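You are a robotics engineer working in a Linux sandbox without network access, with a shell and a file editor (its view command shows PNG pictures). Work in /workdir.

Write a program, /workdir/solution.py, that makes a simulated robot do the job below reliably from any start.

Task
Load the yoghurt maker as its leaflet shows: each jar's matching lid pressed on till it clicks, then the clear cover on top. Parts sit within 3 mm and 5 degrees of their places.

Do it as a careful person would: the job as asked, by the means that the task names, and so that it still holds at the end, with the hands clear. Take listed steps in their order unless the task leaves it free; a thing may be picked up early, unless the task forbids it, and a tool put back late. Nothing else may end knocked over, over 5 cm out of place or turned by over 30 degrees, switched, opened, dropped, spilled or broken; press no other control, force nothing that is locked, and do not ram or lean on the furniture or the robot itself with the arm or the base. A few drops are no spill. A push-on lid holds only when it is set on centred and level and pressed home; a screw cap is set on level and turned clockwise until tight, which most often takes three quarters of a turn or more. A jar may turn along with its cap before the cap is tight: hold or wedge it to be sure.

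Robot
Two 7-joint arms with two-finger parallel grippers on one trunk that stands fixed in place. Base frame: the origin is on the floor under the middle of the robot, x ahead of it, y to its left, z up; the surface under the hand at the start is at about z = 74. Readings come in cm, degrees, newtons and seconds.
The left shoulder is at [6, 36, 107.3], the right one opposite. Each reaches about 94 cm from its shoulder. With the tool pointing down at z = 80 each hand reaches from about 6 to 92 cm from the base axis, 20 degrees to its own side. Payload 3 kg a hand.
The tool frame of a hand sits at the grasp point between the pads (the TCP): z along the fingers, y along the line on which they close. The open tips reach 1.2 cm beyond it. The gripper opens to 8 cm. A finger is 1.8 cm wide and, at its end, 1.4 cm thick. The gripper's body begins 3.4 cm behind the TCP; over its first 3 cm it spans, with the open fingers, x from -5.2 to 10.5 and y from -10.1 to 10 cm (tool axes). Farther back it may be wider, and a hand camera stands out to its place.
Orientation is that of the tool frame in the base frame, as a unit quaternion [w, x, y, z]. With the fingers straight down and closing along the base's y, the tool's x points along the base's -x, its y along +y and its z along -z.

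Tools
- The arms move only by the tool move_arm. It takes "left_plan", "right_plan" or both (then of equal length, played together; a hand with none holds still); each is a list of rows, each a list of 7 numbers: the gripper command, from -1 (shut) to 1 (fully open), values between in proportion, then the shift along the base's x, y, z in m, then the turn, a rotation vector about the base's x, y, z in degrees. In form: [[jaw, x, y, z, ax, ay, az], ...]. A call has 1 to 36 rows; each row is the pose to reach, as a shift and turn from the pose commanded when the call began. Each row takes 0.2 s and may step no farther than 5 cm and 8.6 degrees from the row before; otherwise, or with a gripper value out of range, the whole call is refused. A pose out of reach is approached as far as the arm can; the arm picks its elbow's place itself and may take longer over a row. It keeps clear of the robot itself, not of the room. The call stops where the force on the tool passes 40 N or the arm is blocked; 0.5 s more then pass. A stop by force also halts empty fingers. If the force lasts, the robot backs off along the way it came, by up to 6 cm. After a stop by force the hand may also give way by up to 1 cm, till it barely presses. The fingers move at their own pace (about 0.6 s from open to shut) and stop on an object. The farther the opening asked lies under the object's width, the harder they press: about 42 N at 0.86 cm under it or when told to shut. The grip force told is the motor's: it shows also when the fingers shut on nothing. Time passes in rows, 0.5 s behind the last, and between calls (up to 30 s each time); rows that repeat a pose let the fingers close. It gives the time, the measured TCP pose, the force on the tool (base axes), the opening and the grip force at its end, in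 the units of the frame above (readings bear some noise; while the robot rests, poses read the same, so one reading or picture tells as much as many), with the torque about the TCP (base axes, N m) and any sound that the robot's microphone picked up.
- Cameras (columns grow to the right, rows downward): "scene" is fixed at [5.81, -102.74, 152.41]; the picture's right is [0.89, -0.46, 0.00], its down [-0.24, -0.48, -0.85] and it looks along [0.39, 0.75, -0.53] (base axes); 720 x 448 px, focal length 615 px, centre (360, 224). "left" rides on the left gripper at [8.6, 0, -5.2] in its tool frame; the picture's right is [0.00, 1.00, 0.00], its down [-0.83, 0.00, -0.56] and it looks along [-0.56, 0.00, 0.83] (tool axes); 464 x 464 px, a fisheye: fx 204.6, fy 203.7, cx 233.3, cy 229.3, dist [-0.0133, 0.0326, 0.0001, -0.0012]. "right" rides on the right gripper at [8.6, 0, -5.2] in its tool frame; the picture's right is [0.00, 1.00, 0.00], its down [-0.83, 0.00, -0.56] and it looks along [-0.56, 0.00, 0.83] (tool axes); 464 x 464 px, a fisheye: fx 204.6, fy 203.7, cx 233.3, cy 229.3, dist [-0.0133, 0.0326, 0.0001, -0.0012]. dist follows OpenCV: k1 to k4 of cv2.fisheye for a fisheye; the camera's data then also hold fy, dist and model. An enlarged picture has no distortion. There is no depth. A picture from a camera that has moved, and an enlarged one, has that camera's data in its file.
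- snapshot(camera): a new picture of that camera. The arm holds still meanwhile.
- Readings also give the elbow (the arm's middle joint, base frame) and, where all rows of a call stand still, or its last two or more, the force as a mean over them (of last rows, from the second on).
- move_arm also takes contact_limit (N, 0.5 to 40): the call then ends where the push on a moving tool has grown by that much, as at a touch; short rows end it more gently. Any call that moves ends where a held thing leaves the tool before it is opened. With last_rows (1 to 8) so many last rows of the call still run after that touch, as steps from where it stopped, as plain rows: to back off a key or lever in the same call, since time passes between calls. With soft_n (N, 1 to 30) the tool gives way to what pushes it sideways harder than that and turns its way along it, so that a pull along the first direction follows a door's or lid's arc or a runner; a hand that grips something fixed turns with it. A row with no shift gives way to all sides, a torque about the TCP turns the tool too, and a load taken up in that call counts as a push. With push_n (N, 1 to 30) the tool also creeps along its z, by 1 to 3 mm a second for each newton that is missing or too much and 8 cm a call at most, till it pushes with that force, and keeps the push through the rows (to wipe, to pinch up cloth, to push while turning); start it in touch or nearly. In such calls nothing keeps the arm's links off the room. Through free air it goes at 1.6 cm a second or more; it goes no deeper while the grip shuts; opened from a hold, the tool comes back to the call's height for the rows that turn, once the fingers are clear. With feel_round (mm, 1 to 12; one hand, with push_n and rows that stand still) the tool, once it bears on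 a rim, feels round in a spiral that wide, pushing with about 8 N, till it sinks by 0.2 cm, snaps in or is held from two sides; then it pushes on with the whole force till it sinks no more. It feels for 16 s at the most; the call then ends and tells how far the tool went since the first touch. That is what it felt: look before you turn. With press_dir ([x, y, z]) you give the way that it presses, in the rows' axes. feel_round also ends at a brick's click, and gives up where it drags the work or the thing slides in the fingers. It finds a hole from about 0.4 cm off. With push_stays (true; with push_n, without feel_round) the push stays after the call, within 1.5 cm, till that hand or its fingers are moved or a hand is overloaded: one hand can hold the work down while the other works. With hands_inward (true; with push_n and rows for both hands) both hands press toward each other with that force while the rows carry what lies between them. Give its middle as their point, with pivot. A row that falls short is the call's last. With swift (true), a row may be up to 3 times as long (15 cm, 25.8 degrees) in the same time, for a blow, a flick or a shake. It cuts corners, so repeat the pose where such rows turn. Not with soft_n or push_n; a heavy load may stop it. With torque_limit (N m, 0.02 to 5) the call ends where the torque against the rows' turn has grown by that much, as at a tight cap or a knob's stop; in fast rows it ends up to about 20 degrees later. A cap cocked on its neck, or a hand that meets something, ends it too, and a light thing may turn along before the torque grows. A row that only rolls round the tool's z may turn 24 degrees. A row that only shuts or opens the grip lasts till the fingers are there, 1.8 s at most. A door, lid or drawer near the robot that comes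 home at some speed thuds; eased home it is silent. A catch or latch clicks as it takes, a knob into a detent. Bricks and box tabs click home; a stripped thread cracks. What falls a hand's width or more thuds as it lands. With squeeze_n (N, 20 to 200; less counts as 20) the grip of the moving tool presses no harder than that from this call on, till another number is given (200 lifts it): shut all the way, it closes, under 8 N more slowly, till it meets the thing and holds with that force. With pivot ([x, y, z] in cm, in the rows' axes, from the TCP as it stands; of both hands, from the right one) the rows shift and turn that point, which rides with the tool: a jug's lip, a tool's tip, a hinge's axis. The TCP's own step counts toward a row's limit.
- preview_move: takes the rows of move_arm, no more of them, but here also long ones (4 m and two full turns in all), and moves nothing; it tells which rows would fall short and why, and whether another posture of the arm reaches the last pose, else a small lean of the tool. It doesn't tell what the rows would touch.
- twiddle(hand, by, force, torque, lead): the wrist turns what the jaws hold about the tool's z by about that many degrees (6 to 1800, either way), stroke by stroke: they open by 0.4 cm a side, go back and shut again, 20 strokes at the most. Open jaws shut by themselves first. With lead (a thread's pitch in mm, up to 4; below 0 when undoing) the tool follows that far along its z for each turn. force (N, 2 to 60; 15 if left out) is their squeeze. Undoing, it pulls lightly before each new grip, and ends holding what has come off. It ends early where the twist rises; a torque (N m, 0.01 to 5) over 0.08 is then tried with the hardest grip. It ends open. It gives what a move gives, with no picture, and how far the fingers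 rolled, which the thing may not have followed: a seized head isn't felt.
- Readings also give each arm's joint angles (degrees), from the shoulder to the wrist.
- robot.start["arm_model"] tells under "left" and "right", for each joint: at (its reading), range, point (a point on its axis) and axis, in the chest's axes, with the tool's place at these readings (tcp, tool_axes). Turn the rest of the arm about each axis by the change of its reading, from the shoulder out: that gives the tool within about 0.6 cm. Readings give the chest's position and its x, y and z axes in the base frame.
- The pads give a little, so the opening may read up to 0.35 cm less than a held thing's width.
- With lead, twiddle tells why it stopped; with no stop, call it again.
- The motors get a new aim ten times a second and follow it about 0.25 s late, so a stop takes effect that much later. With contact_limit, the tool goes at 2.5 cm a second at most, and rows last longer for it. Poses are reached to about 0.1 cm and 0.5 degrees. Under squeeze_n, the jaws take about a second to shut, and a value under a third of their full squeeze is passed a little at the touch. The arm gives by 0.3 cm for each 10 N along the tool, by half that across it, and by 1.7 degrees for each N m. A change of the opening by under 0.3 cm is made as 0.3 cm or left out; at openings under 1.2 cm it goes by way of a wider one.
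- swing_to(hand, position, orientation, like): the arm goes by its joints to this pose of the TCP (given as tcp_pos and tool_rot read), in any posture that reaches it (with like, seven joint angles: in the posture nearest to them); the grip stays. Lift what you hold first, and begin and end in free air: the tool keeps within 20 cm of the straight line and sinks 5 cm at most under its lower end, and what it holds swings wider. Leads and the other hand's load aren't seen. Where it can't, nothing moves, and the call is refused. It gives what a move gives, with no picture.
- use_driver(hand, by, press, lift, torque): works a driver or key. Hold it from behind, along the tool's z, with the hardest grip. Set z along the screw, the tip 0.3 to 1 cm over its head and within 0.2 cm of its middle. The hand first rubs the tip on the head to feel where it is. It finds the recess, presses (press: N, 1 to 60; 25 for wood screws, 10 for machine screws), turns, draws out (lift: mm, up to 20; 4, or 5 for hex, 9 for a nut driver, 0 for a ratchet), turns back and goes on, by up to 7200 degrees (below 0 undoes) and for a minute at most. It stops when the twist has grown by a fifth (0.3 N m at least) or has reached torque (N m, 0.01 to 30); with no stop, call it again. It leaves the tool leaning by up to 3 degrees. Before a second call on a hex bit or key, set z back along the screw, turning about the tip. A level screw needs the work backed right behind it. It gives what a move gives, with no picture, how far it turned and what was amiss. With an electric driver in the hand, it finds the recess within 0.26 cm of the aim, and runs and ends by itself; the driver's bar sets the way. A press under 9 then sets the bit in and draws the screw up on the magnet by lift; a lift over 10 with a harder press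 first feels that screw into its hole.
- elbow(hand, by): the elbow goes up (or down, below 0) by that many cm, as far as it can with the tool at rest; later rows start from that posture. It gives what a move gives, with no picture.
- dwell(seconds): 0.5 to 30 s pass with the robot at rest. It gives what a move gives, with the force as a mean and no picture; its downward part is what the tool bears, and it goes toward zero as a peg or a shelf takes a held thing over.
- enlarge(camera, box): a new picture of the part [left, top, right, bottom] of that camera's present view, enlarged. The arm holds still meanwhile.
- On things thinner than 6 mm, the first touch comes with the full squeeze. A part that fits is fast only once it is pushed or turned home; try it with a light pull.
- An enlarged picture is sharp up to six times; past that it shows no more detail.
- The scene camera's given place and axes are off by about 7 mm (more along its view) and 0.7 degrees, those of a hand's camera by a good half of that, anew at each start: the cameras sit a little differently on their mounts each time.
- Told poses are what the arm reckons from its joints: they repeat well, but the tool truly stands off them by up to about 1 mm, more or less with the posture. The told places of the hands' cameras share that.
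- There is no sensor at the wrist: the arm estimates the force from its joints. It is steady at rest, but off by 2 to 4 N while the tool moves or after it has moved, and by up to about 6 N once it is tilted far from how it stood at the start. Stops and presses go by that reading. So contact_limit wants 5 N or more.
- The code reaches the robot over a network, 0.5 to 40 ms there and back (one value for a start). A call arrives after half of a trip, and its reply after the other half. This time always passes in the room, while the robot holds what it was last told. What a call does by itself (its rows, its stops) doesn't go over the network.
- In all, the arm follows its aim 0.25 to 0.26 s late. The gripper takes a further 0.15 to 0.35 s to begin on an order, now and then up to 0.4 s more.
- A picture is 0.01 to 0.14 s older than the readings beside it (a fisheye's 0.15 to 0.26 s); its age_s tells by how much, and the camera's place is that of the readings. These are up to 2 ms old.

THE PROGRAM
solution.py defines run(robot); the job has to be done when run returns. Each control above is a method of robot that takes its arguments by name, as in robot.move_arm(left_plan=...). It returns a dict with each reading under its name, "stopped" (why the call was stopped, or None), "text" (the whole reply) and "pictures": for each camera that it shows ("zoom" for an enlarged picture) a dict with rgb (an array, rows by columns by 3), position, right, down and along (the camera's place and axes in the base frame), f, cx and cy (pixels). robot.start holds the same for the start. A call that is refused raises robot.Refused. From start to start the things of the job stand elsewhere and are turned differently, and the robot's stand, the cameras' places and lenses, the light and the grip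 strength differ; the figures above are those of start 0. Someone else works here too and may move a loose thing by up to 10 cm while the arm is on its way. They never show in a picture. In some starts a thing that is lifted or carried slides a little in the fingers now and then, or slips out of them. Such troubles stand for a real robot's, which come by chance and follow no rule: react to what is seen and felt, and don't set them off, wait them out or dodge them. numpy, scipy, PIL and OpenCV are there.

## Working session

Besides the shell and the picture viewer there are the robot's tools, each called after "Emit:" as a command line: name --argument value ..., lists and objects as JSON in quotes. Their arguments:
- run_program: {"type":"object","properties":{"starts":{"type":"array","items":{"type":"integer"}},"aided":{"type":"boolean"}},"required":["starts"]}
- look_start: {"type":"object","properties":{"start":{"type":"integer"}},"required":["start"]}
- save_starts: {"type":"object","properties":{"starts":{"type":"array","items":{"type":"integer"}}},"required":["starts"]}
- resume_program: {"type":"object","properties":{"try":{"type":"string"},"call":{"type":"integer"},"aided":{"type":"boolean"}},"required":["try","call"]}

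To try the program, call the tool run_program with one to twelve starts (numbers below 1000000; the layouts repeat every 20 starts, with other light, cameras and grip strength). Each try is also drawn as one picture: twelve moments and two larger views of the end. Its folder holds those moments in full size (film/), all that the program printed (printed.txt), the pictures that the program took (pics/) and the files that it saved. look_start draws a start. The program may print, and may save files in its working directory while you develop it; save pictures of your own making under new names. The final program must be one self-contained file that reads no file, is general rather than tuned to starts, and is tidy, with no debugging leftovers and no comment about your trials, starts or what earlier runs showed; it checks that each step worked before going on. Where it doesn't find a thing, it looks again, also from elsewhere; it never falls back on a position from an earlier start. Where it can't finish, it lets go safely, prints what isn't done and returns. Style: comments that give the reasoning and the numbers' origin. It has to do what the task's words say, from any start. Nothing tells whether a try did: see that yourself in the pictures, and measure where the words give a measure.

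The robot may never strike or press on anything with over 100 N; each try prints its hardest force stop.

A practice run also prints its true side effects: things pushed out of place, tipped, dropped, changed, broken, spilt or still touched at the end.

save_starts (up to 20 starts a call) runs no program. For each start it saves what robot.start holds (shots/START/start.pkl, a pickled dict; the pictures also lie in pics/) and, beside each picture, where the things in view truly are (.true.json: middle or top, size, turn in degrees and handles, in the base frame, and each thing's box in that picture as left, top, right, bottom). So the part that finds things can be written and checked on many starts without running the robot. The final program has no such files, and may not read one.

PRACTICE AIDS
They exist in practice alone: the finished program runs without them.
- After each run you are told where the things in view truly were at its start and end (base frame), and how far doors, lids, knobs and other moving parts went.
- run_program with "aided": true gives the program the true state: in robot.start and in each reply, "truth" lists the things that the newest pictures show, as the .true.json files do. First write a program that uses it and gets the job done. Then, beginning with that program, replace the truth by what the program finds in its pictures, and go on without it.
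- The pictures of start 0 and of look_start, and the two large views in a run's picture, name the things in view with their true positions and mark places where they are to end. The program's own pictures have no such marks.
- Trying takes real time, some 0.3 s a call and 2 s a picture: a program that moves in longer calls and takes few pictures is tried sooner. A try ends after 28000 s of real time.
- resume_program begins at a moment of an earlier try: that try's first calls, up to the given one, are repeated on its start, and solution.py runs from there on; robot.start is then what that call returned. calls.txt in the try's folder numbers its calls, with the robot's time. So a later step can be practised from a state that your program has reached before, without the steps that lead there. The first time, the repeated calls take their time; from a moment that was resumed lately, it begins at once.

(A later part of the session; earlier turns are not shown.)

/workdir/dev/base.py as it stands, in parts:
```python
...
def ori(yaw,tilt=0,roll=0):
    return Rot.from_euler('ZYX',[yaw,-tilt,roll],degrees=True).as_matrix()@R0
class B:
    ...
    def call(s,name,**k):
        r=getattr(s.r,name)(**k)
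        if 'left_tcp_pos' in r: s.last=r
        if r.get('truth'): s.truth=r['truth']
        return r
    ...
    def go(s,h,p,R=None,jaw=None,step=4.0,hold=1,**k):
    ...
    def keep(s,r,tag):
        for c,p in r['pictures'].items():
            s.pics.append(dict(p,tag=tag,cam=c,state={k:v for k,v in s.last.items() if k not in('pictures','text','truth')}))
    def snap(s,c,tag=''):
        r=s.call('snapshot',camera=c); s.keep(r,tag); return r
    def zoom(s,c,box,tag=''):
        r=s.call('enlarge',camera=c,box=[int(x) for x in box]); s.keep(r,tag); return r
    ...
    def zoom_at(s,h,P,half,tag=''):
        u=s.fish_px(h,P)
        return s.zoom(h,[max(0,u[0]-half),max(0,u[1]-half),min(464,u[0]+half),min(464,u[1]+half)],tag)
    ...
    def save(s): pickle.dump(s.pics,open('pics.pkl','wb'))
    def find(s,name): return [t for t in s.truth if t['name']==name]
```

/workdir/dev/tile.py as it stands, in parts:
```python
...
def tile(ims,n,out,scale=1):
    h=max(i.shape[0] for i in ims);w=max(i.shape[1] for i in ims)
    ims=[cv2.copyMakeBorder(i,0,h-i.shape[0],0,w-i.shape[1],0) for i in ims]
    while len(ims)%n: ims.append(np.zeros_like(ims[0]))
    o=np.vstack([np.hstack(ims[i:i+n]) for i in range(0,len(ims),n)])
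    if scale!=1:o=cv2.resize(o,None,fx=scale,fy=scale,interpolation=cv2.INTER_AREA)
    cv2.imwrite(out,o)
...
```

View /workdir/dev/a.png

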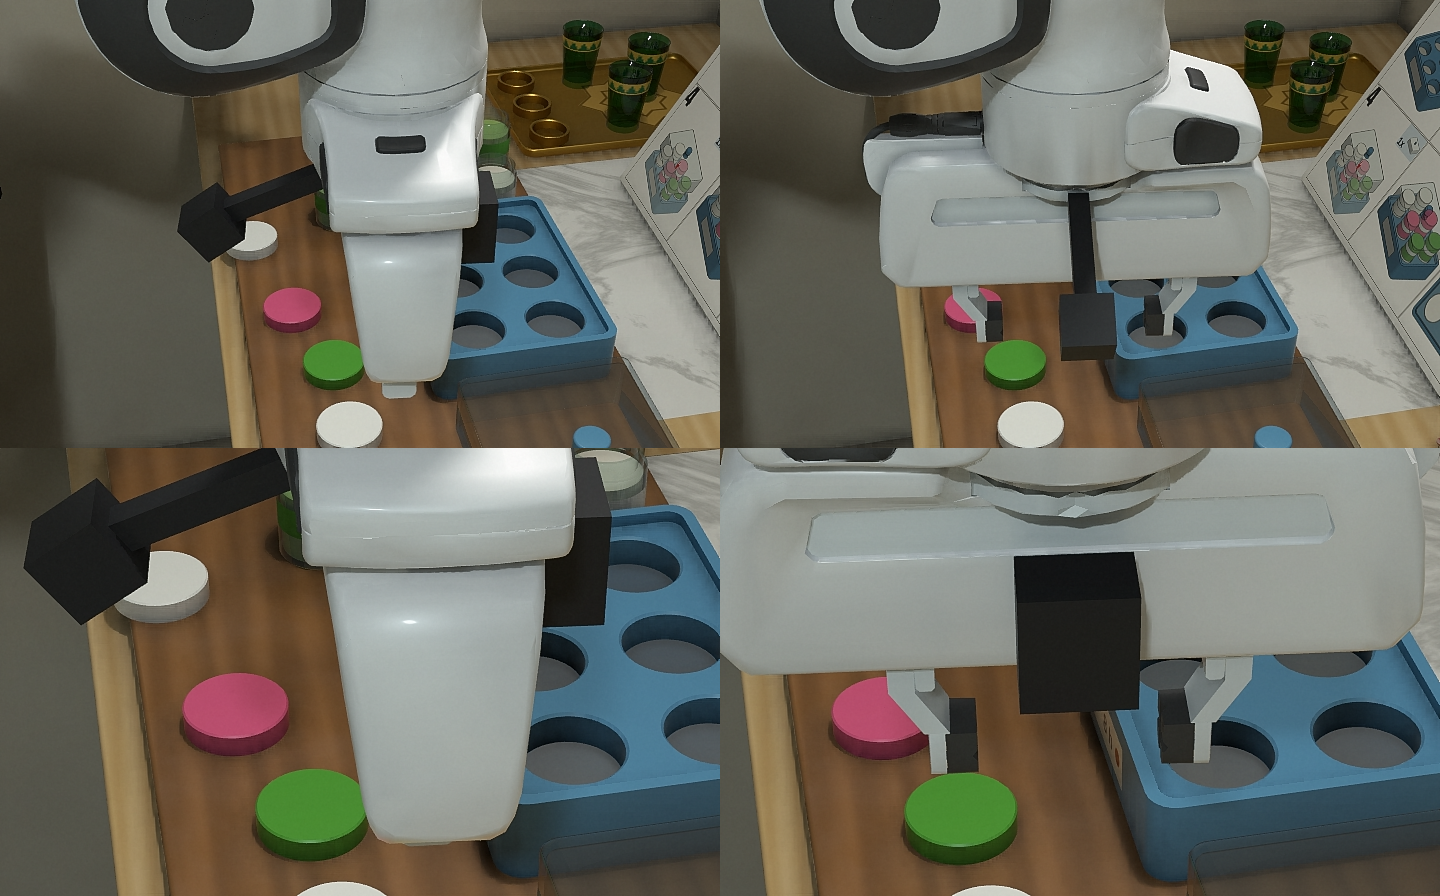

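View /workdir/dev/b.png

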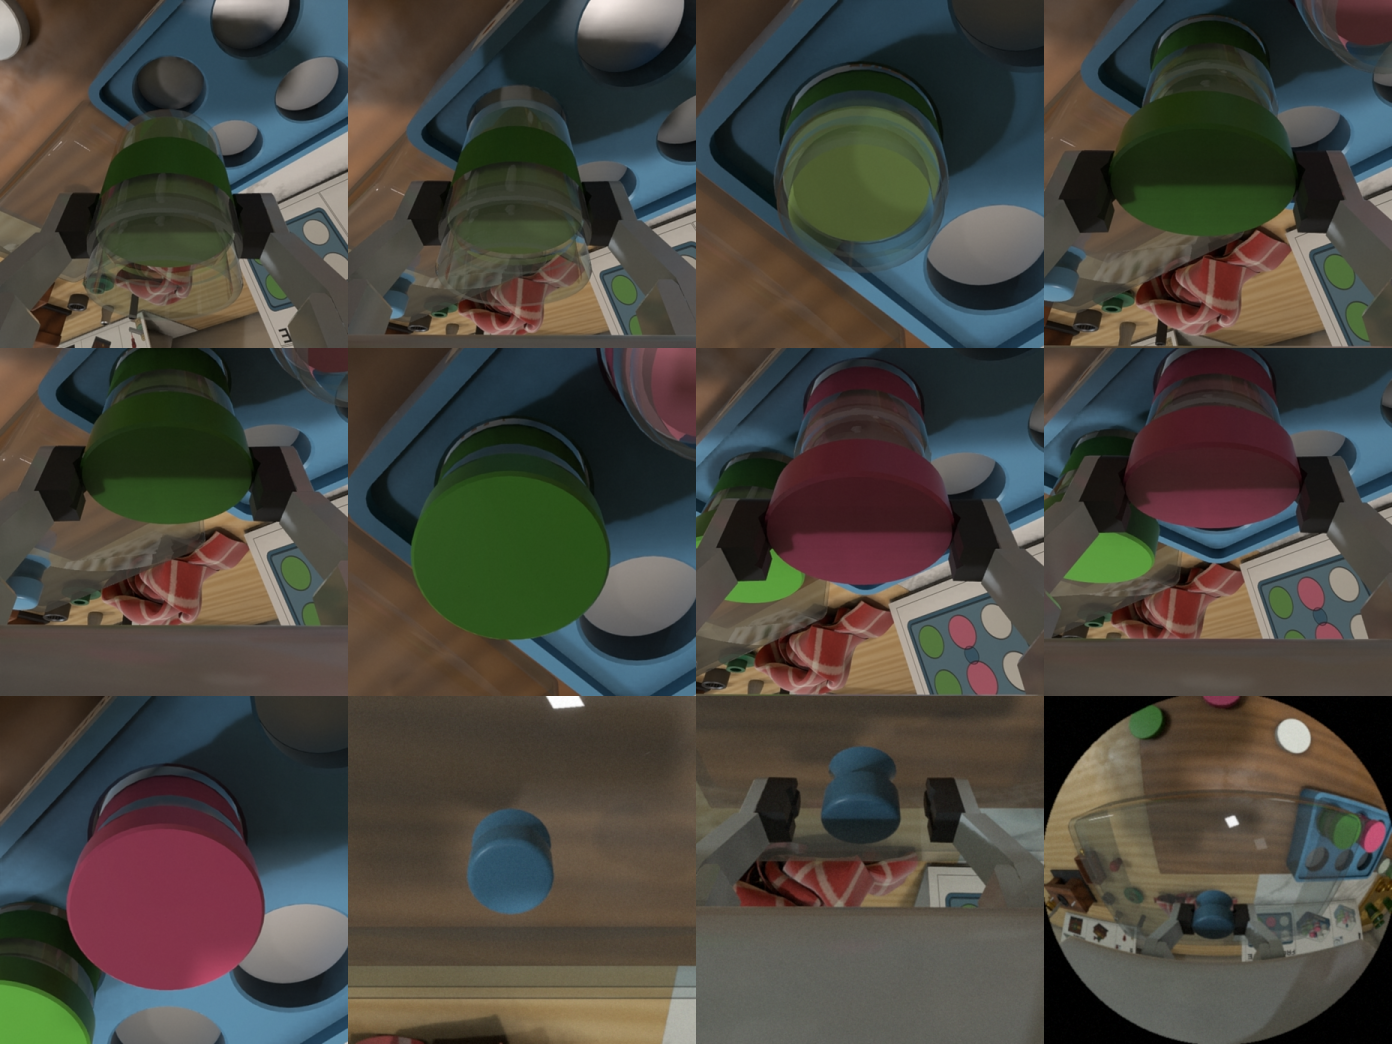

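```bash
cd /workdir; grep -n "56\.[0-9] s\|58\.9\|41\.6" runs/006_start4/calls.txt; cat dev/base.py > solution.py; cat >> solution.py <<'E'
def short(r): return ' | '.join(l for l in r['text'].split('\n') if not l.startswith(('right','chest','left_j','left_e','left joints','left_tool')))
def run(robot):
    b=B(robot); h='left'
    print(short(robot.start))
    r=robot.move_arm(left_plan=[[-1,0,0,-.002*i,0,0,0] for i in range(1,12)],contact_limit=6); print(short(r))
    for k in range(8):
        r=b.call('move_arm',left_plan=[[-1,0,0,-.0015,0,0,0]]*3); print(short(r)); 
        print([t['foot_top_z'] for t in b.find('green jar lid')], [k for k in r if not k.startswith(('left_','right_'))])
    b.zoom('left',[130,150,330,350]); b.save()
E
```

```text
28:28 41.6 s move_arm
29:29 41.6 s enlarge
40:40 56.3 s move_arm
41:41 56.3 s enlarge
42:42 58.9 s move_arm
43:43 58.9 s enlarge
```

Emit:
resume_program --try "runs/006_start4" --call 40 --aided true

```text
start 4: the program ran to its end; ended at 67 s after 10 calls; force stops 0; side effects: raib lid5 is still touched; picture: runs/007_start4/film.png
truly, at the start (base frame, cm): yoghurt maker middle [73.8, 12.4, 77.5], turned -82.0 degrees; white yoghurt jar middle [65.1, 48.7, 78.3], turned -166.0 degrees; white yoghurt jar middle [76.1, 29.7, 78.3], turned 103.0 degrees; pink yoghurt jar middle [63.0, 39.1, 78.3], turned 175.0 degrees; pink yoghurt jar middle [68.0, 30.5, 78.3], turned -82.0 degrees; green yoghurt jar middle [77.0, 40.4, 78.3], turned -58.0 degrees; green yoghurt jar middle [59.3, 29.2, 78.3], turned -82.0 degrees; clear cover middle [77.4, -13.6, 79.1], turned -82.0 degrees; white jar lid middle [59.4, -4.3, 75.8], turned -82.0 degrees; white jar lid middle [49.8, 24.8, 75.8], turned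 170.0 degrees; pink jar lid middle [54.6, -15.9, 75.8], turned -168.0 degrees; pink jar lid middle [54.4, 12.5, 75.8], turned -163.0 degrees; green jar lid middle [60.1, -26.6, 75.8], turned 46.0 degrees; green jar lid middle [58.3, 4.2, 75.8], turned -82.0 degrees; long wooden board middle [66.8, 11.4, 74.6], turned -82.0 degrees; crank knob middle [87.5, -35.2, 75.7], turned -82.0 degrees
truly, at the end (base frame, cm): yoghurt maker middle [73.8, 12.4, 77.5], turned -82.0 degrees; white yoghurt jar middle [65.1, 48.7, 78.3], turned -166.0 degrees; white yoghurt jar middle [76.1, 29.7, 78.3], turned 103.0 degrees; pink yoghurt jar middle [63.0, 39.1, 78.3], turned 175.0 degrees; pink yoghurt jar middle [70.1, 11.8, 80.5], turned -106.0 degrees; green yoghurt jar middle [77.0, 40.4, 78.3], turned -58.0 degrees; green yoghurt jar middle [71.0, 4.4, 80.5], turned -109.0 degrees; clear cover middle [77.4, -13.6, 79.1], turned -82.0 degrees; white jar lid middle [59.4, -4.3, 75.8], turned -82.0 degrees; white jar lid middle [49.8, 24.8, 75.8], turned 170.0 degrees; pink jar lid middle [54.6, -15.9, 75.8], turned -168.0 degrees; pink jar lid middle [54.4, 12.5, 75.8], turned -163.0 degrees; green jar lid middle [60.1, -26.6, 75.8], turned 46.0 degrees; green jar lid middle [71.0, 4.4, 83.3], turned -127.0 degrees; long wooden board middle [66.8, 11.4, 74.6], turned -82.0 degrees; red napkin middle [97.6, -16.1, 76.5], its own corners [[101.0, -6.3, 74.2], [95.0, -13.5, 74.1], [97.8, -27.5, 74.1], [102.4, -11.4, 74.1]], 17% lying open
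| left_mean force: [1.75, -1.17, 0.28] | left_torque: [0.1, 0.14, -0.04] | left_finger_gap: 5.53 | left_gripper_force: 30.6
[[75.2, 76.5], [83.2, 84.6]] ['stopped', 'text', 'time_s', "left joints allow a turn about the tool's z of", 'chest position', 'chest axes', 'truth', 'pictures']
time_s: 61.4 | left_tcp_pos: [71.04, 4.44, 84.56] | left_ft_force: [1.0, -1.1, 0.5] | left_mean force: [1.01, -1.07, 0.4] | left_torque: [0.0, 0.1, 0.0] | left_finger_gap: 5.53 | left_gripper_force: 30.5
[[75.2, 76.5], [83.0, 84.3]] ['stopped', 'text', 'time_s', "left joints allow a turn about the tool's z of", 'chest position', 'chest axes', 'truth', 'pictures']
time_s: 62.5 | left_tcp_pos: [71.03, 4.43, 84.45] | left_ft_force: [1.1, -0.1, 0.7] | left_mean force: [1.34, -0.13, 0.79] | left_torque: [-0.07, 0.02, 0.02] | left_finger_gap: 5.53 | left_gripper_force: 30.8
[[75.2, 76.5], [82.9, 84.2]] ['stopped', 'text', 'time_s', "left joints allow a turn about the tool's z of", 'chest position', 'chest axes', 'truth', 'pictures']
time_s: 63.6 | left_tcp_pos: [71.03, 4.43, 84.32] | left_ft_force: [1.1, -0.2, 1.3] | left_mean force: [1.08, -0.2, 1.18] | left_torque: [-0.09, 0.02, 0.01] | left_finger_gap: 5.53 | left_gripper_force: 31.2
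[[75.2, 76.5], [82.8, 84.1]] ['stopped', 'text', 'time_s', "left joints allow a turn about the tool's z of", 'chest position', 'chest axes', 'truth', 'pictures']
time_s: 64.7 | left_tcp_pos: [71.01, 4.43, 84.19] | left_ft_force: [0.8, -0.6, 1.4] | left_mean force: [0.92, -0.55, 1.3] | left_torque: [-0.03, 0.0, 0.05] | left_finger_gap: 5.53 | left_gripper_force: 31.1
[[75.2, 76.5], [82.6, 84.0]] ['stopped', 'text', 'time_s', "left joints allow a turn about the tool's z of", 'chest position', 'chest axes', 'truth', 'pictures']
time_s: 65.8 | left_tcp_pos: [71.04, 4.42, 84.17] | left_ft_force: [0.2, 0.0, 4.9] | left_mean force: [0.21, 0.07, 4.78] | left_torque: [-0.07, 0.04, 0.06] | left_finger_gap: 5.53 | left_gripper_force: 30.9
[[75.2, 76.5], [82.6, 83.9]] ['stopped', 'text', 'time_s', "left joints allow a turn about the tool's z of", 'chest position', 'chest axes', 'truth', 'pictures']
time_s: 66.9 | left_tcp_pos: [71.02, 4.41, 84.17] | left_ft_force: [1.0, 0.0, 6.2] | left_mean force: [1.12, 0.02, 6.11] | left_torque: [-0.07, 0.05, 0.07] | left_finger_gap: 5.53 | left_gripper_force: 30.9
[[75.2, 76.5], [82.6, 83.9]] ['stopped', 'text', 'time_s', "left joints allow a turn about the tool's z of", 'chest position', 'chest axes', 'truth', 'pictures']
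```

```bash
cd /workdir; grep -v "^\[\[" runs/007_start4/printed.txt | cut -c1-400 | head -6;  cat dev/base.py > solution.py; cat >> solution.py <<'E'
def short(r): return ' | '.join(l.replace('left_','') for l in r['text'].split('\n') if not l.startswith(('right','chest','left_j','left_e','left joints','left_tool','left_torq','left_ft','left_grip')))
def run(robot):
    b=B(robot); h='left'
    r=robot.move_arm(left_plan=[[-1,0,0,-.002*i,0,0,0] for i in range(1,9)]); print(short(r))
    for k in range(9):
        r=b.call('move_arm',left_plan=[[-1,0,0,-.002,0,0,0]]*3); print(short(r),b.find('green jar lid')[1]['foot_top_z']); 
    r=b.call('move_arm',left_plan=[[-1,0,0,.003*i,0,0,0] for i in range(1,12)]); print(short(r),b.find('green jar lid')[1]['foot_top_z'],b.find('green yoghurt jar')[1]['foot_top_z']); 
E
```

```text
time_s: 56.3 | left_tcp_pos: [71.0, 4.39, 85.74] | left_ft_force: [1.0, 0.7, 0.2] | left_mean force: [1.5, 0.35, 0.48] | left_torque: [-0.02, 0.1, 0.06] | left_finger_gap: 5.53 | left_gripper_force: 31.3
time_s: 58.0 | left_tcp_pos: [71.03, 4.43, 85.02] | left_ft_force: [0.9, -0.8, 1.8] | left_torque: [0.1, 0.14, -0.03] | left_finger_gap: 5.53 | left_gripper_force: 30.7 | stopped in row 6 (left hand): the force on the tool changed by as much as was asked; the commanded pose now lies on the row's line, as far along as the tool got
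time_s: 59.1 | left_tcp_pos: [71.01, 4.44, 84.93] | left_ft_force: [1.3, -1.1, 1.2] | left_mean force: [1.31, -1.19, 1.04] | left_torque: [0.09, 0.11, 0.03] | left_finger_gap: 5.53 | left_gripper_force: 31.5
time_s: 60.2 | left_tcp_pos: [71.05, 4.42, 84.79] | left_ft_force: [1.7, -1.2, 0.1] | left_mean force: [1.75, -1.17, 0.28] | left_torque: [0.1, 0.14, -0.04] | left_finger_gap: 5.53 | left_gripper_force: 30.6
time_s: 61.4 | left_tcp_pos: [71.04, 4.44, 84.56] | left_ft_force: [1.0, -1.1, 0.5] | left_mean force: [1.01, -1.07, 0.4] | left_torque: [0.0, 0.1, 0.0] | left_finger_gap: 5.53 | left_gripper_force: 30.5
time_s: 62.5 | left_tcp_pos: [71.03, 4.43, 84.45] | left_ft_force: [1.1, -0.1, 0.7] | left_mean force: [1.34, -0.13, 0.79] | left_torque: [-0.07, 0.02, 0.02] | left_finger_gap: 5.53 | left_gripper_force: 30.8
```

Emit:
resume_program --try "runs/006_start4" --call 40 --aided true

```text
start 4: the program ran to its end; ended at 71 s after 11 calls; force stops 0; side effects: raib lid5 is still touched; picture: runs/008_start4/film.png
truly, at the start (base frame, cm): yoghurt maker middle [73.8, 12.4, 77.5], turned -82.0 degrees; white yoghurt jar middle [65.1, 48.7, 78.3], turned -166.0 degrees; white yoghurt jar middle [76.1, 29.7, 78.3], turned 103.0 degrees; pink yoghurt jar middle [63.0, 39.1, 78.3], turned 175.0 degrees; pink yoghurt jar middle [68.0, 30.5, 78.3], turned -82.0 degrees; green yoghurt jar middle [77.0, 40.4, 78.3], turned -58.0 degrees; green yoghurt jar middle [59.3, 29.2, 78.3], turned -82.0 degrees; clear cover middle [77.4, -13.6, 79.1], turned -82.0 degrees; white jar lid middle [59.4, -4.3, 75.8], turned -82.0 degrees; white jar lid middle [49.8, 24.8, 75.8], turned 170.0 degrees; pink jar lid middle [54.6, -15.9, 75.8], turned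 -168.0 degrees; pink jar lid middle [54.4, 12.5, 75.8], turned -163.0 degrees; green jar lid middle [60.1, -26.6, 75.8], turned 46.0 degrees; green jar lid middle [58.3, 4.2, 75.8], turned -82.0 degrees; long wooden board middle [66.8, 11.4, 74.6], turned -82.0 degrees; crank knob middle [87.5, -35.2, 75.7], turned -82.0 degrees
truly, at the end (base frame, cm): yoghurt maker middle [73.8, 12.4, 77.5], turned -82.0 degrees; white yoghurt jar middle [65.1, 48.7, 78.3], turned -166.0 degrees; white yoghurt jar middle [76.1, 29.7, 78.3], turned 103.0 degrees; pink yoghurt jar middle [63.0, 39.1, 78.3], turned 175.0 degrees; pink yoghurt jar middle [70.1, 11.8, 80.5], turned -106.0 degrees; green yoghurt jar middle [77.0, 40.4, 78.3], turned -58.0 degrees; green yoghurt jar middle [71.0, 4.4, 82.2], turned -110.0 degrees; clear cover middle [77.4, -13.6, 79.1], turned -82.0 degrees; white jar lid middle [59.4, -4.3, 75.8], turned -82.0 degrees; white jar lid middle [49.8, 24.8, 75.8], turned 170.0 degrees; pink jar lid middle [54.6, -15.9, 75.8], turned -168.0 degrees; pink jar lid middle [54.4, 12.5, 75.8], turned -163.0 degrees; green jar lid middle [60.1, -26.6, 75.8], turned 46.0 degrees; green jar lid middle [71.0, 4.4, 84.9], turned -127.0 degrees; long wooden board middle [66.8, 11.4, 74.6], turned -82.0 degrees; yoghurt maker leaflet middle [104.0, 17.0, 87.3], turned -85.0 degrees
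time_s: 58.4 | tcp_pos: [71.0, 4.4, 84.17] | finger_gap: 5.53
time_s: 59.5 | tcp_pos: [71.02, 4.38, 84.16] | mean force: [-0.61, -0.17, 4.57] | finger_gap: 5.53 [82.6, 83.9]
time_s: 60.6 | tcp_pos: [71.05, 4.37, 84.16] | mean force: [-1.56, 0.57, 7.96] | finger_gap: 5.53 [82.6, 83.9]
time_s: 61.8 | tcp_pos: [71.05, 4.36, 84.16] | mean force: [-1.49, 1.12, 11.06] | finger_gap: 5.53 [82.6, 83.9]
time_s: 62.9 | tcp_pos: [71.07, 4.35, 84.15] | mean force: [-2.67, 1.77, 14.48] | finger_gap: 5.53 [82.6, 83.9]
time_s: 64.0 | tcp_pos: [71.1, 4.36, 84.14] | mean force: [-3.93, 0.94, 17.49] | finger_gap: 5.53 [82.6, 83.9]
time_s: 65.1 | tcp_pos: [71.16, 4.35, 84.04] | mean force: [-4.42, 3.6, 19.72] | finger_gap: 5.53 | heard: snap [82.5, 83.8]
time_s: 66.2 | tcp_pos: [71.17, 4.35, 84.01] | mean force: [-2.92, 4.0, 21.32] | finger_gap: 5.53 [82.5, 83.8]
time_s: 67.4 | tcp_pos: [71.18, 4.36, 83.94] | mean force: [-3.08, 2.49, 21.59] | finger_gap: 5.53 [82.5, 83.8]
time_s: 68.5 | tcp_pos: [71.23, 4.31, 83.83] | mean force: [-4.75, 3.0, 24.29] | finger_gap: 5.53 [82.5, 83.8]
time_s: 71.2 | tcp_pos: [71.01, 4.42, 85.61] | finger_gap: 5.53 [84.2, 85.6] [79.1, 85.4]
```

```bash
cd /workdir
cat dev/base.py > solution.py; cat >> solution.py <<'E'
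def run(robot):
    b=B(robot); T0=b.truth
    b.keep(robot.start,'start')
    mk=b.find('yoghurt maker')[0]; M=np.array(mk['centre']); M[2]=0
    b.go('right',[44,-40,108]); 
    def view(h,cam,yaw,tilt,tag,zoom=None):
        R=ori(yaw,tilt); p=np.array(cam)-R@[8.6,0,-5.2]
        b.go(h,p,R,hold=2); b.snap(h,tag)
        if zoom is not None: b.zoom_at(h,*zoom,tag+'z')
    Mz=M+[0,0,79.5]
    view('left',M+[-14,28,108],0,0,'sv')
    view('left',M+[-10,8,108],0,0,'sv',(Mz,80))
    view('left',M+[-14,4,106],0,22,'sv',(M+[26,0,86],130))
    view('left',M+[-6,13,100],-70,-10,'sv',(Mz,100))
    view('left',M+[-9,-10,100],60,0,'sv',(Mz,100))
    odd=[t for t in T0 if 'yoghurt jar' in t['name'] and t['tilt']>5]
    for t in odd:
        C=np.array(t['centre'])
        view('left',C+[-14,0,20],0,10,'odd',(C,45))
        view('left',C+[-12,10,20],-40,10,'odd',(C,45))
    for t in b.find('white yoghurt jar')[:1]:
        C=np.array(t['centre']); 
        if C[0]<78: view('left',C+[-8.6,0,15],0,0,'wj',(C,50))
    b.go('left',[44,38,108],ori(0))
    view('right',M+[-14,-30,108],0,0,'sv')
    view('right',M+[-14,-10,108],0,0,'sv',(Mz,80))
    view('right',M+[-10,-16,100],70,10,'sv',(Mz,100))
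    for t in [t for t in b.truth if 'lid' in t['name'] and t['tilt']>5]:
        C=np.array(t['centre'])
        view('right',C+[-8.6,0,16],0,0,'odd',(C,45))
    for t in b.find('clear cover'):
        C=np.array(t['centre'])
        view('right',C+[-10,0,20],0,0,'cov',(C,110))
    pickle.dump((T0,b.truth),open('truth.pkl','wb'))
    b.save()
E
```

```text
(no output)
```

Emit:
run_program --starts '[2,3,7,12,18,10]' --aided true

```text
start 2: the program ran to its end; ended at 34 s after 36 calls; force stops 0; side effects: none; picture: runs/009_start2/film.png
truly, at the start (base frame, cm): yoghurt maker middle [68.0, 5.9, 77.5], turned -78.0 degrees; white yoghurt jar middle [70.6, 41.7, 78.3], turned 178.0 degrees; white yoghurt jar middle [74.9, 29.5, 77.8], turned -67.0 degrees; pink yoghurt jar middle [45.8, 38.6, 78.3], turned 40.0 degrees; pink yoghurt jar middle [57.1, 20.7, 78.3], turned -161.0 degrees; green yoghurt jar middle [62.3, 31.9, 78.3], turned -138.0 degrees; green yoghurt jar middle [47.4, 21.8, 78.3], turned -78.0 degrees; clear cover middle [73.4, -19.8, 79.1], turned -78.0 degrees; white jar lid middle [57.0, -11.6, 75.8], turned 132.0 degrees; white jar lid middle [47.9, -12.6, 75.8], turned 78.0 degrees; pink jar lid middle [60.6, -18.9, 75.8], turned -169.0 degrees; pink jar lid middle [54.1, 5.5, 75.8], turned -171.0 degrees; green jar lid middle [52.6, -32.1, 75.8], turned -105.0 degrees; green jar lid middle [53.1, -3.5, 75.8], turned -78.0 degrees; crank knob middle [85.0, -40.6, 75.7], turned -78.0 degrees; red napkin middle [93.8, -20.8, 76.5], its own corners [[96.5, -10.8, 74.2], [91.0, -18.4, 74.1], [94.8, -32.2, 74.1], [98.2, -15.8, 74.1]], 17% lying open
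truly, at the end (base frame, cm): yoghurt maker middle [68.0, 5.9, 77.5], turned -78.0 degrees; white yoghurt jar middle [70.6, 41.7, 78.3], turned 178.0 degrees; white yoghurt jar middle [74.9, 29.5, 77.8], turned -67.0 degrees; pink yoghurt jar middle [45.8, 38.6, 78.3], turned 40.0 degrees; pink yoghurt jar middle [57.1, 20.7, 78.3], turned -161.0 degrees; green yoghurt jar middle [62.3, 31.9, 78.3], turned -138.0 degrees; green yoghurt jar middle [47.4, 21.8, 78.3], turned -78.0 degrees; clear cover middle [73.4, -19.8, 79.1], turned -78.0 degrees; white jar lid middle [57.0, -11.6, 75.8], turned 132.0 degrees; white jar lid middle [47.9, -12.6, 75.8], turned 78.0 degrees; pink jar lid middle [60.6, -18.9, 75.8], turned -169.0 degrees; pink jar lid middle [54.1, 5.5, 75.8], turned -171.0 degrees; green jar lid middle [52.6, -32.1, 75.8], turned -105.0 degrees; green jar lid middle [53.1, -3.5, 75.8], turned -78.0 degrees; red napkin middle [93.8, -20.8, 76.5], its own corners [[96.5, -10.8, 74.2], [91.0, -18.4, 74.1], [94.8, -32.2, 74.1], [98.2, -15.8, 74.1]], 17% lying open; crank knob middle [85.0, -40.6, 75.7], turned -78.0 degrees

start 3: the program ran to its end; ended at 36 s after 39 calls; force stops 0; side effects: none; picture: runs/009_start3/film.png
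truly, at the start (base frame, cm): yoghurt maker middle [70.7, -0.1, 77.5], turned 7.0 degrees; white yoghurt jar middle [64.3, 34.1, 78.3], turned 16.0 degrees; white yoghurt jar middle [82.2, 18.4, 77.4], turned 90.0 degrees; pink yoghurt jar middle [54.9, 33.6, 78.3], turned -6.0 degrees; pink yoghurt jar middle [66.4, 15.6, 78.3], turned 164.0 degrees; green yoghurt jar middle [72.3, 30.4, 78.3], turned -85.0 degrees; green yoghurt jar middle [49.0, 3.7, 78.3], turned 38.0 degrees; clear cover middle [71.0, -23.5, 79.1], turned -85.0 degrees; white jar lid middle [53.6, -13.2, 75.8], turned -85.0 degrees; white jar lid middle [45.2, 11.9, 75.8], turned -159.0 degrees; pink jar lid middle [50.2, -23.1, 75.8], turned -145.0 degrees; pink jar lid middle [45.5, 26.1, 75.8], turned 65.0 degrees; green jar lid middle [49.3, -37.0, 75.5], turned -137.0 degrees; green jar lid middle [50.0, -4.4, 75.8], turned -94.0 degrees; long wooden board middle [61.9, 2.0, 74.6], turned -85.0 degrees
truly, at the end (base frame, cm): yoghurt maker middle [70.7, -0.1, 77.5], turned 7.0 degrees; white yoghurt jar middle [64.3, 34.1, 78.3], turned 16.0 degrees; white yoghurt jar middle [82.2, 18.4, 77.4], turned 90.0 degrees; pink yoghurt jar middle [54.9, 33.6, 78.3], turned -6.0 degrees; pink yoghurt jar middle [66.4, 15.6, 78.3], turned 164.0 degrees; green yoghurt jar middle [72.3, 30.4, 78.3], turned -85.0 degrees; green yoghurt jar middle [49.0, 3.7, 78.3], turned 38.0 degrees; clear cover middle [71.0, -23.5, 79.1], turned -85.0 degrees; white jar lid middle [53.6, -13.2, 75.8], turned -85.0 degrees; white jar lid middle [45.2, 11.9, 75.8], turned -159.0 degrees; pink jar lid middle [50.2, -23.1, 75.8], turned -145.0 degrees; pink jar lid middle [45.5, 26.1, 75.8], turned 65.0 degrees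; green jar lid middle [49.3, -37.0, 75.5], turned -137.0 degrees; green jar lid middle [50.0, -4.4, 75.8], turned -94.0 degrees; red napkin middle [91.0, -27.3, 76.5], its own corners [[95.0, -17.7, 74.2], [88.5, -24.5, 74.1], [90.6, -38.6, 74.1], [96.1, -22.8, 74.1]], 17% lying open; crank knob middle [79.8, -45.7, 75.7], turned -85.0 degrees

start 7: the program ran to its end; ended at 35 s after 36 calls; force stops 0; side effects: none; picture: runs/009_start7/film.png
truly, at the start (base frame, cm): yoghurt maker middle [72.0, -4.1, 77.5], turned -95.0 degrees; white yoghurt jar middle [71.4, 32.9, 78.3], turned 103.0 degrees; white yoghurt jar middle [89.6, 14.5, 76.5], turned 90.0 degrees; pink yoghurt jar middle [62.5, 28.3, 78.3], turned 101.0 degrees; pink yoghurt jar middle [65.3, 15.4, 78.3], turned 71.0 degrees; green yoghurt jar middle [72.9, 23.0, 78.3], turned -39.0 degrees; green yoghurt jar middle [51.7, 20.6, 78.3], turned 117.0 degrees; clear cover middle [69.9, -30.2, 79.1], turned -95.0 degrees; white jar lid middle [48.6, -19.2, 75.8], turned 121.0 degrees; white jar lid middle [53.8, 8.7, 75.8], turned -177.0 degrees; pink jar lid middle [56.5, -8.1, 75.8], turned 92.0 degrees; pink jar lid middle [57.4, 0.8, 75.8], turned 81.0 degrees; green jar lid middle [45.9, -33.4, 75.8], turned 34.0 degrees; green jar lid middle [48.7, -7.6, 75.8], turned 85.0 degrees; long wooden board middle [65.0, -3.5, 74.6], turned -95.0 degrees
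truly, at the end (base frame, cm): yoghurt maker middle [72.0, -4.1, 77.5], turned -95.0 degrees; white yoghurt jar middle [71.4, 32.9, 78.3], turned 103.0 degrees; white yoghurt jar middle [89.6, 14.5, 76.5], turned 90.0 degrees; pink yoghurt jar middle [62.5, 28.3, 78.3], turned 101.0 degrees; pink yoghurt jar middle [65.3, 15.4, 78.3], turned 71.0 degrees; green yoghurt jar middle [72.9, 23.0, 78.3], turned -39.0 degrees; green yoghurt jar middle [51.7, 20.6, 78.3], turned 117.0 degrees; clear cover middle [69.9, -30.2, 79.1], turned -95.0 degrees; white jar lid middle [48.6, -19.2, 75.8], turned 121.0 degrees; white jar lid middle [53.8, 8.7, 75.8], turned -177.0 degrees; pink jar lid middle [56.5, -8.1, 75.8], turned 92.0 degrees; pink jar lid middle [57.4, 0.8, 75.8], turned 81.0 degrees; green jar lid middle [45.9, -33.4, 75.8], turned 34.0 degrees; green jar lid middle [48.7, -7.6, 75.8], turned 85.0 degrees; red napkin middle [89.1, -37.1, 76.5], its own corners [[94.5, -28.2, 74.2], [87.1, -33.9, 74.1], [86.8, -48.2, 74.1], [94.8, -33.5, 74.1]], 17% lying open; crank knob middle [75.0, -53.5, 75.7], turned -95.0 degrees

start 12: the program ran to its end; ended at 36 s after 39 calls; force stops 0; side effects: none; picture: runs/009_start12/film.png
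truly, at the start (base frame, cm): yoghurt maker middle [67.7, -2.4, 77.5], turned -102.0 degrees; white yoghurt jar middle [71.3, 33.6, 78.3], turned 40.0 degrees; white yoghurt jar middle [86.7, 12.3, 76.5], turned 85.0 degrees; pink yoghurt jar middle [52.0, 30.1, 78.3], turned -20.0 degrees; pink yoghurt jar middle [52.7, 22.5, 78.3], turned 66.0 degrees; green yoghurt jar middle [81.8, 23.0, 78.3], turned -41.0 degrees; green yoghurt jar middle [69.0, 19.3, 78.3], turned 80.0 degrees; clear cover middle [62.2, -28.0, 79.1], turned -102.0 degrees; white jar lid middle [48.6, -13.1, 75.8], turned -102.0 degrees; white jar lid middle [47.9, 13.9, 75.8], turned 43.0 degrees; pink jar lid middle [44.1, -23.5, 75.8], turned 106.0 degrees; pink jar lid middle [47.6, 5.4, 75.8], turned 170.0 degrees; green jar lid middle [38.3, -35.5, 75.6], turned -179.0 degrees; green jar lid middle [52.6, -4.9, 75.8], turned 71.0 degrees; long wooden board middle [60.9, -0.9, 74.6], turned -102.0 degrees; red napkin middle [80.4, -37.3, 76.5], its own corners [[86.9, -29.3, 74.2], [78.8, -34.0, 74.1], [76.7, -48.1, 74.1], [86.5, -34.5, 74.1]], 17% lying open
truly, at the end (base frame, cm): yoghurt maker middle [67.7, -2.4, 77.5], turned -102.0 degrees; white yoghurt jar middle [71.3, 33.6, 78.3], turned 40.0 degrees; white yoghurt jar middle [86.7, 12.3, 76.5], turned 85.0 degrees; pink yoghurt jar middle [52.0, 30.1, 78.3], turned -20.0 degrees; pink yoghurt jar middle [52.7, 22.5, 78.3], turned 66.0 degrees; green yoghurt jar middle [81.8, 23.0, 78.3], turned -41.0 degrees; green yoghurt jar middle [69.0, 19.3, 78.3], turned 80.0 degrees; clear cover middle [62.2, -28.0, 79.1], turned -102.0 degrees; white jar lid middle [48.6, -13.1, 75.8], turned -102.0 degrees; white jar lid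 middle [47.9, 13.9, 75.8], turned 43.0 degrees; pink jar lid middle [44.1, -23.5, 75.8], turned 106.0 degrees; pink jar lid middle [47.6, 5.4, 75.8], turned 170.0 degrees; green jar lid middle [38.3, -35.5, 75.6], turned -179.0 degrees; green jar lid middle [52.6, -4.9, 75.8], turned 71.0 degrees; red napkin middle [80.4, -37.3, 76.5], its own corners [[86.9, -29.3, 74.2], [78.8, -34.0, 74.1], [76.7, -48.1, 74.1], [86.5, -34.5, 74.1]], 17% lying open; crank knob middle [64.3, -51.8, 75.7], turned -102.0 degrees

start 18: the program ran to its end; ended at 33 s after 36 calls; force stops 0; side effects: none; picture: runs/009_start18/film.png
truly, at the start (base frame, cm): yoghurt maker middle [53.5, 12.4, 77.5], turned -90.0 degrees; white yoghurt jar middle [51.9, 46.1, 78.3], turned -8.0 degrees; white yoghurt jar middle [58.8, 30.1, 78.3], turned -83.0 degrees; pink yoghurt jar middle [36.7, 37.6, 78.3], turned 63.0 degrees; pink yoghurt jar middle [47.4, 30.7, 78.3], turned -145.0 degrees; green yoghurt jar middle [67.9, 35.1, 76.6], turned -88.0 degrees; green yoghurt jar middle [35.2, 28.6, 78.3], turned -171.0 degrees; clear cover middle [58.9, -15.1, 79.1], turned -83.0 degrees; white jar lid middle [34.6, -5.1, 75.8], turned 15.0 degrees; white jar lid middle [33.9, 20.1, 75.8], turned 128.0 degrees; pink jar lid middle [37.2, -15.0, 75.8], turned 142.0 degrees; pink jar lid middle [38.9, 11.3, 75.8], turned -83.0 degrees; green jar lid middle [38.5, -24.2, 75.8], turned 141.0 degrees; green jar lid middle [40.0, 2.8, 75.8], turned -83.0 degrees; long wooden board middle [48.6, 10.0, 74.6], turned -83.0 degrees; green tea glass middle [78.1, 48.0, 78.3], turned -83.0 degrees
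truly, at the end (base frame, cm): yoghurt maker middle [53.5, 12.4, 77.5], turned -90.0 degrees; white yoghurt jar middle [51.9, 46.1, 78.3], turned -8.0 degrees; white yoghurt jar middle [58.8, 30.1, 78.3], turned -83.0 degrees; pink yoghurt jar middle [36.7, 37.6, 78.3], turned 63.0 degrees; pink yoghurt jar middle [47.4, 30.7, 78.3], turned -145.0 degrees; green yoghurt jar middle [67.9, 35.1, 76.6], turned -88.0 degrees; green yoghurt jar middle [35.2, 28.6, 78.3], turned -171.0 degrees; clear cover middle [58.9, -15.1, 79.1], turned -83.0 degrees; white jar lid middle [34.6, -5.1, 75.8], turned 15.0 degrees; white jar lid middle [33.9, 20.1, 75.8], turned 128.0 degrees; pink jar lid middle [37.2, -15.0, 75.8], turned 142.0 degrees; pink jar lid middle [38.9, 11.3, 75.8], turned -83.0 degrees; green jar lid middle [38.5, -24.2, 75.8], turned 141.0 degrees; green jar lid middle [40.0, 2.8, 75.8], turned -83.0 degrees; red napkin middle [79.1, -17.9, 76.5], its own corners [[82.6, -8.1, 74.2], [76.5, -15.2, 74.1], [79.2, -29.3, 74.1], [83.9, -13.2, 74.1]], 17% lying open; crank knob middle [68.7, -36.8, 75.7], turned -83.0 degrees

start 10: the program ran to its end; ended at 33 s after 33 calls; force stops 0; side effects: none; picture: runs/009_start10/film.png
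truly, at the start (base frame, cm): yoghurt maker middle [68.2, -0.1, 77.5], turned -90.0 degrees; white yoghurt jar middle [75.3, 34.5, 78.3], turned -90.0 degrees; white yoghurt jar middle [57.2, 26.1, 78.3], turned 69.0 degrees; pink yoghurt jar middle [67.0, 35.6, 78.3], turned 20.0 degrees; pink yoghurt jar middle [45.8, 13.8, 78.3], turned 164.0 degrees; green yoghurt jar middle [74.0, 27.4, 78.3], turned -90.0 degrees; green yoghurt jar middle [74.6, 19.8, 78.3], turned 123.0 degrees; clear cover middle [68.0, -26.3, 79.1], turned -90.0 degrees; white jar lid middle [51.6, -14.5, 75.8], turned -90.0 degrees; white jar lid middle [49.1, 5.5, 75.8], turned 87.0 degrees; pink jar lid middle [51.5, -23.0, 75.8], turned -90.0 degrees; pink jar lid middle [47.3, 23.4, 75.8], turned -81.0 degrees; green jar lid middle [53.5, -39.1, 75.7], turned -158.0 degrees; green jar lid middle [54.0, -4.9, 75.8], turned 22.0 degrees; long wooden board middle [61.2, -0.1, 74.6], turned -90.0 degrees
truly, at the end (base frame, cm): yoghurt maker middle [68.2, -0.1, 77.5], turned -90.0 degrees; white yoghurt jar middle [75.3, 34.5, 78.3], turned -90.0 degrees; white yoghurt jar middle [57.2, 26.1, 78.3], turned 69.0 degrees; pink yoghurt jar middle [67.0, 35.6, 78.3], turned 20.0 degrees; pink yoghurt jar middle [45.8, 13.8, 78.3], turned 164.0 degrees; green yoghurt jar middle [74.0, 27.4, 78.3], turned -90.0 degrees; green yoghurt jar middle [74.6, 19.8, 78.3], turned 123.0 degrees; clear cover middle [68.0, -26.3, 79.1], turned -90.0 degrees; white jar lid middle [51.6, -14.5, 75.8], turned -90.0 degrees; white jar lid middle [49.1, 5.5, 75.8], turned 87.0 degrees; pink jar lid middle [51.5, -23.0, 75.8], turned -90.0 degrees; pink jar lid middle [47.3, 23.4, 75.8], turned -81.0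 degrees; green jar lid middle [53.5, -39.1, 75.7], turned -158.0 degrees; green jar lid middle [54.0, -4.9, 75.8], turned 22.0 degrees; red napkin middle [87.6, -31.8, 76.5], its own corners [[92.4, -22.6, 74.2], [85.4, -28.8, 74.1], [86.2, -43.0, 74.1], [93.1, -27.8, 74.1]], 17% lying open; crank knob middle [74.8, -49.2, 75.7], turned -90.0 degrees
```

```bash
cd /workdir; python3 -c "
import sys; sys.path.insert(0,'dev')
import pickle; from tile import tile
ims=[]
for s in (2,3,7,12,18):
    P=pickle.load(open(f'runs/009_start{s}/pics.pkl','rb'))
    o=[p for p in P if p['tag']=='oddz']
    ims+=[p['rgb'][:,:,::-1].copy() for p in o[:2]]
P=pickle.load(open(f'runs/009_start10/pics.pkl','rb'))
ims+=[p['rgb'][:,:,::-1].copy() for p in P if p['tag'] in('oddz','wjz')]
tile(ims,4,'dev/a.png',.75)
P=pickle.load(open(f'runs/009_start7/pics.pkl','rb'))
print([p['tag'] for p in P])
tile([P[i]['rgb'][:,:,::-1].copy() for i in (3,4,7,12,18,-1)],3,'dev/b.png')
"
```

```text
['start', 'start', 'start', 'sv', 'sv', 'svz', 'sv', 'svz', 'sv', 'svz', 'sv', 'svz', 'odd', 'oddz', 'odd', 'oddz', 'wj', 'wjz', 'sv', 'sv', 'svz', 'sv', 'svz', 'cov', 'covz']
```

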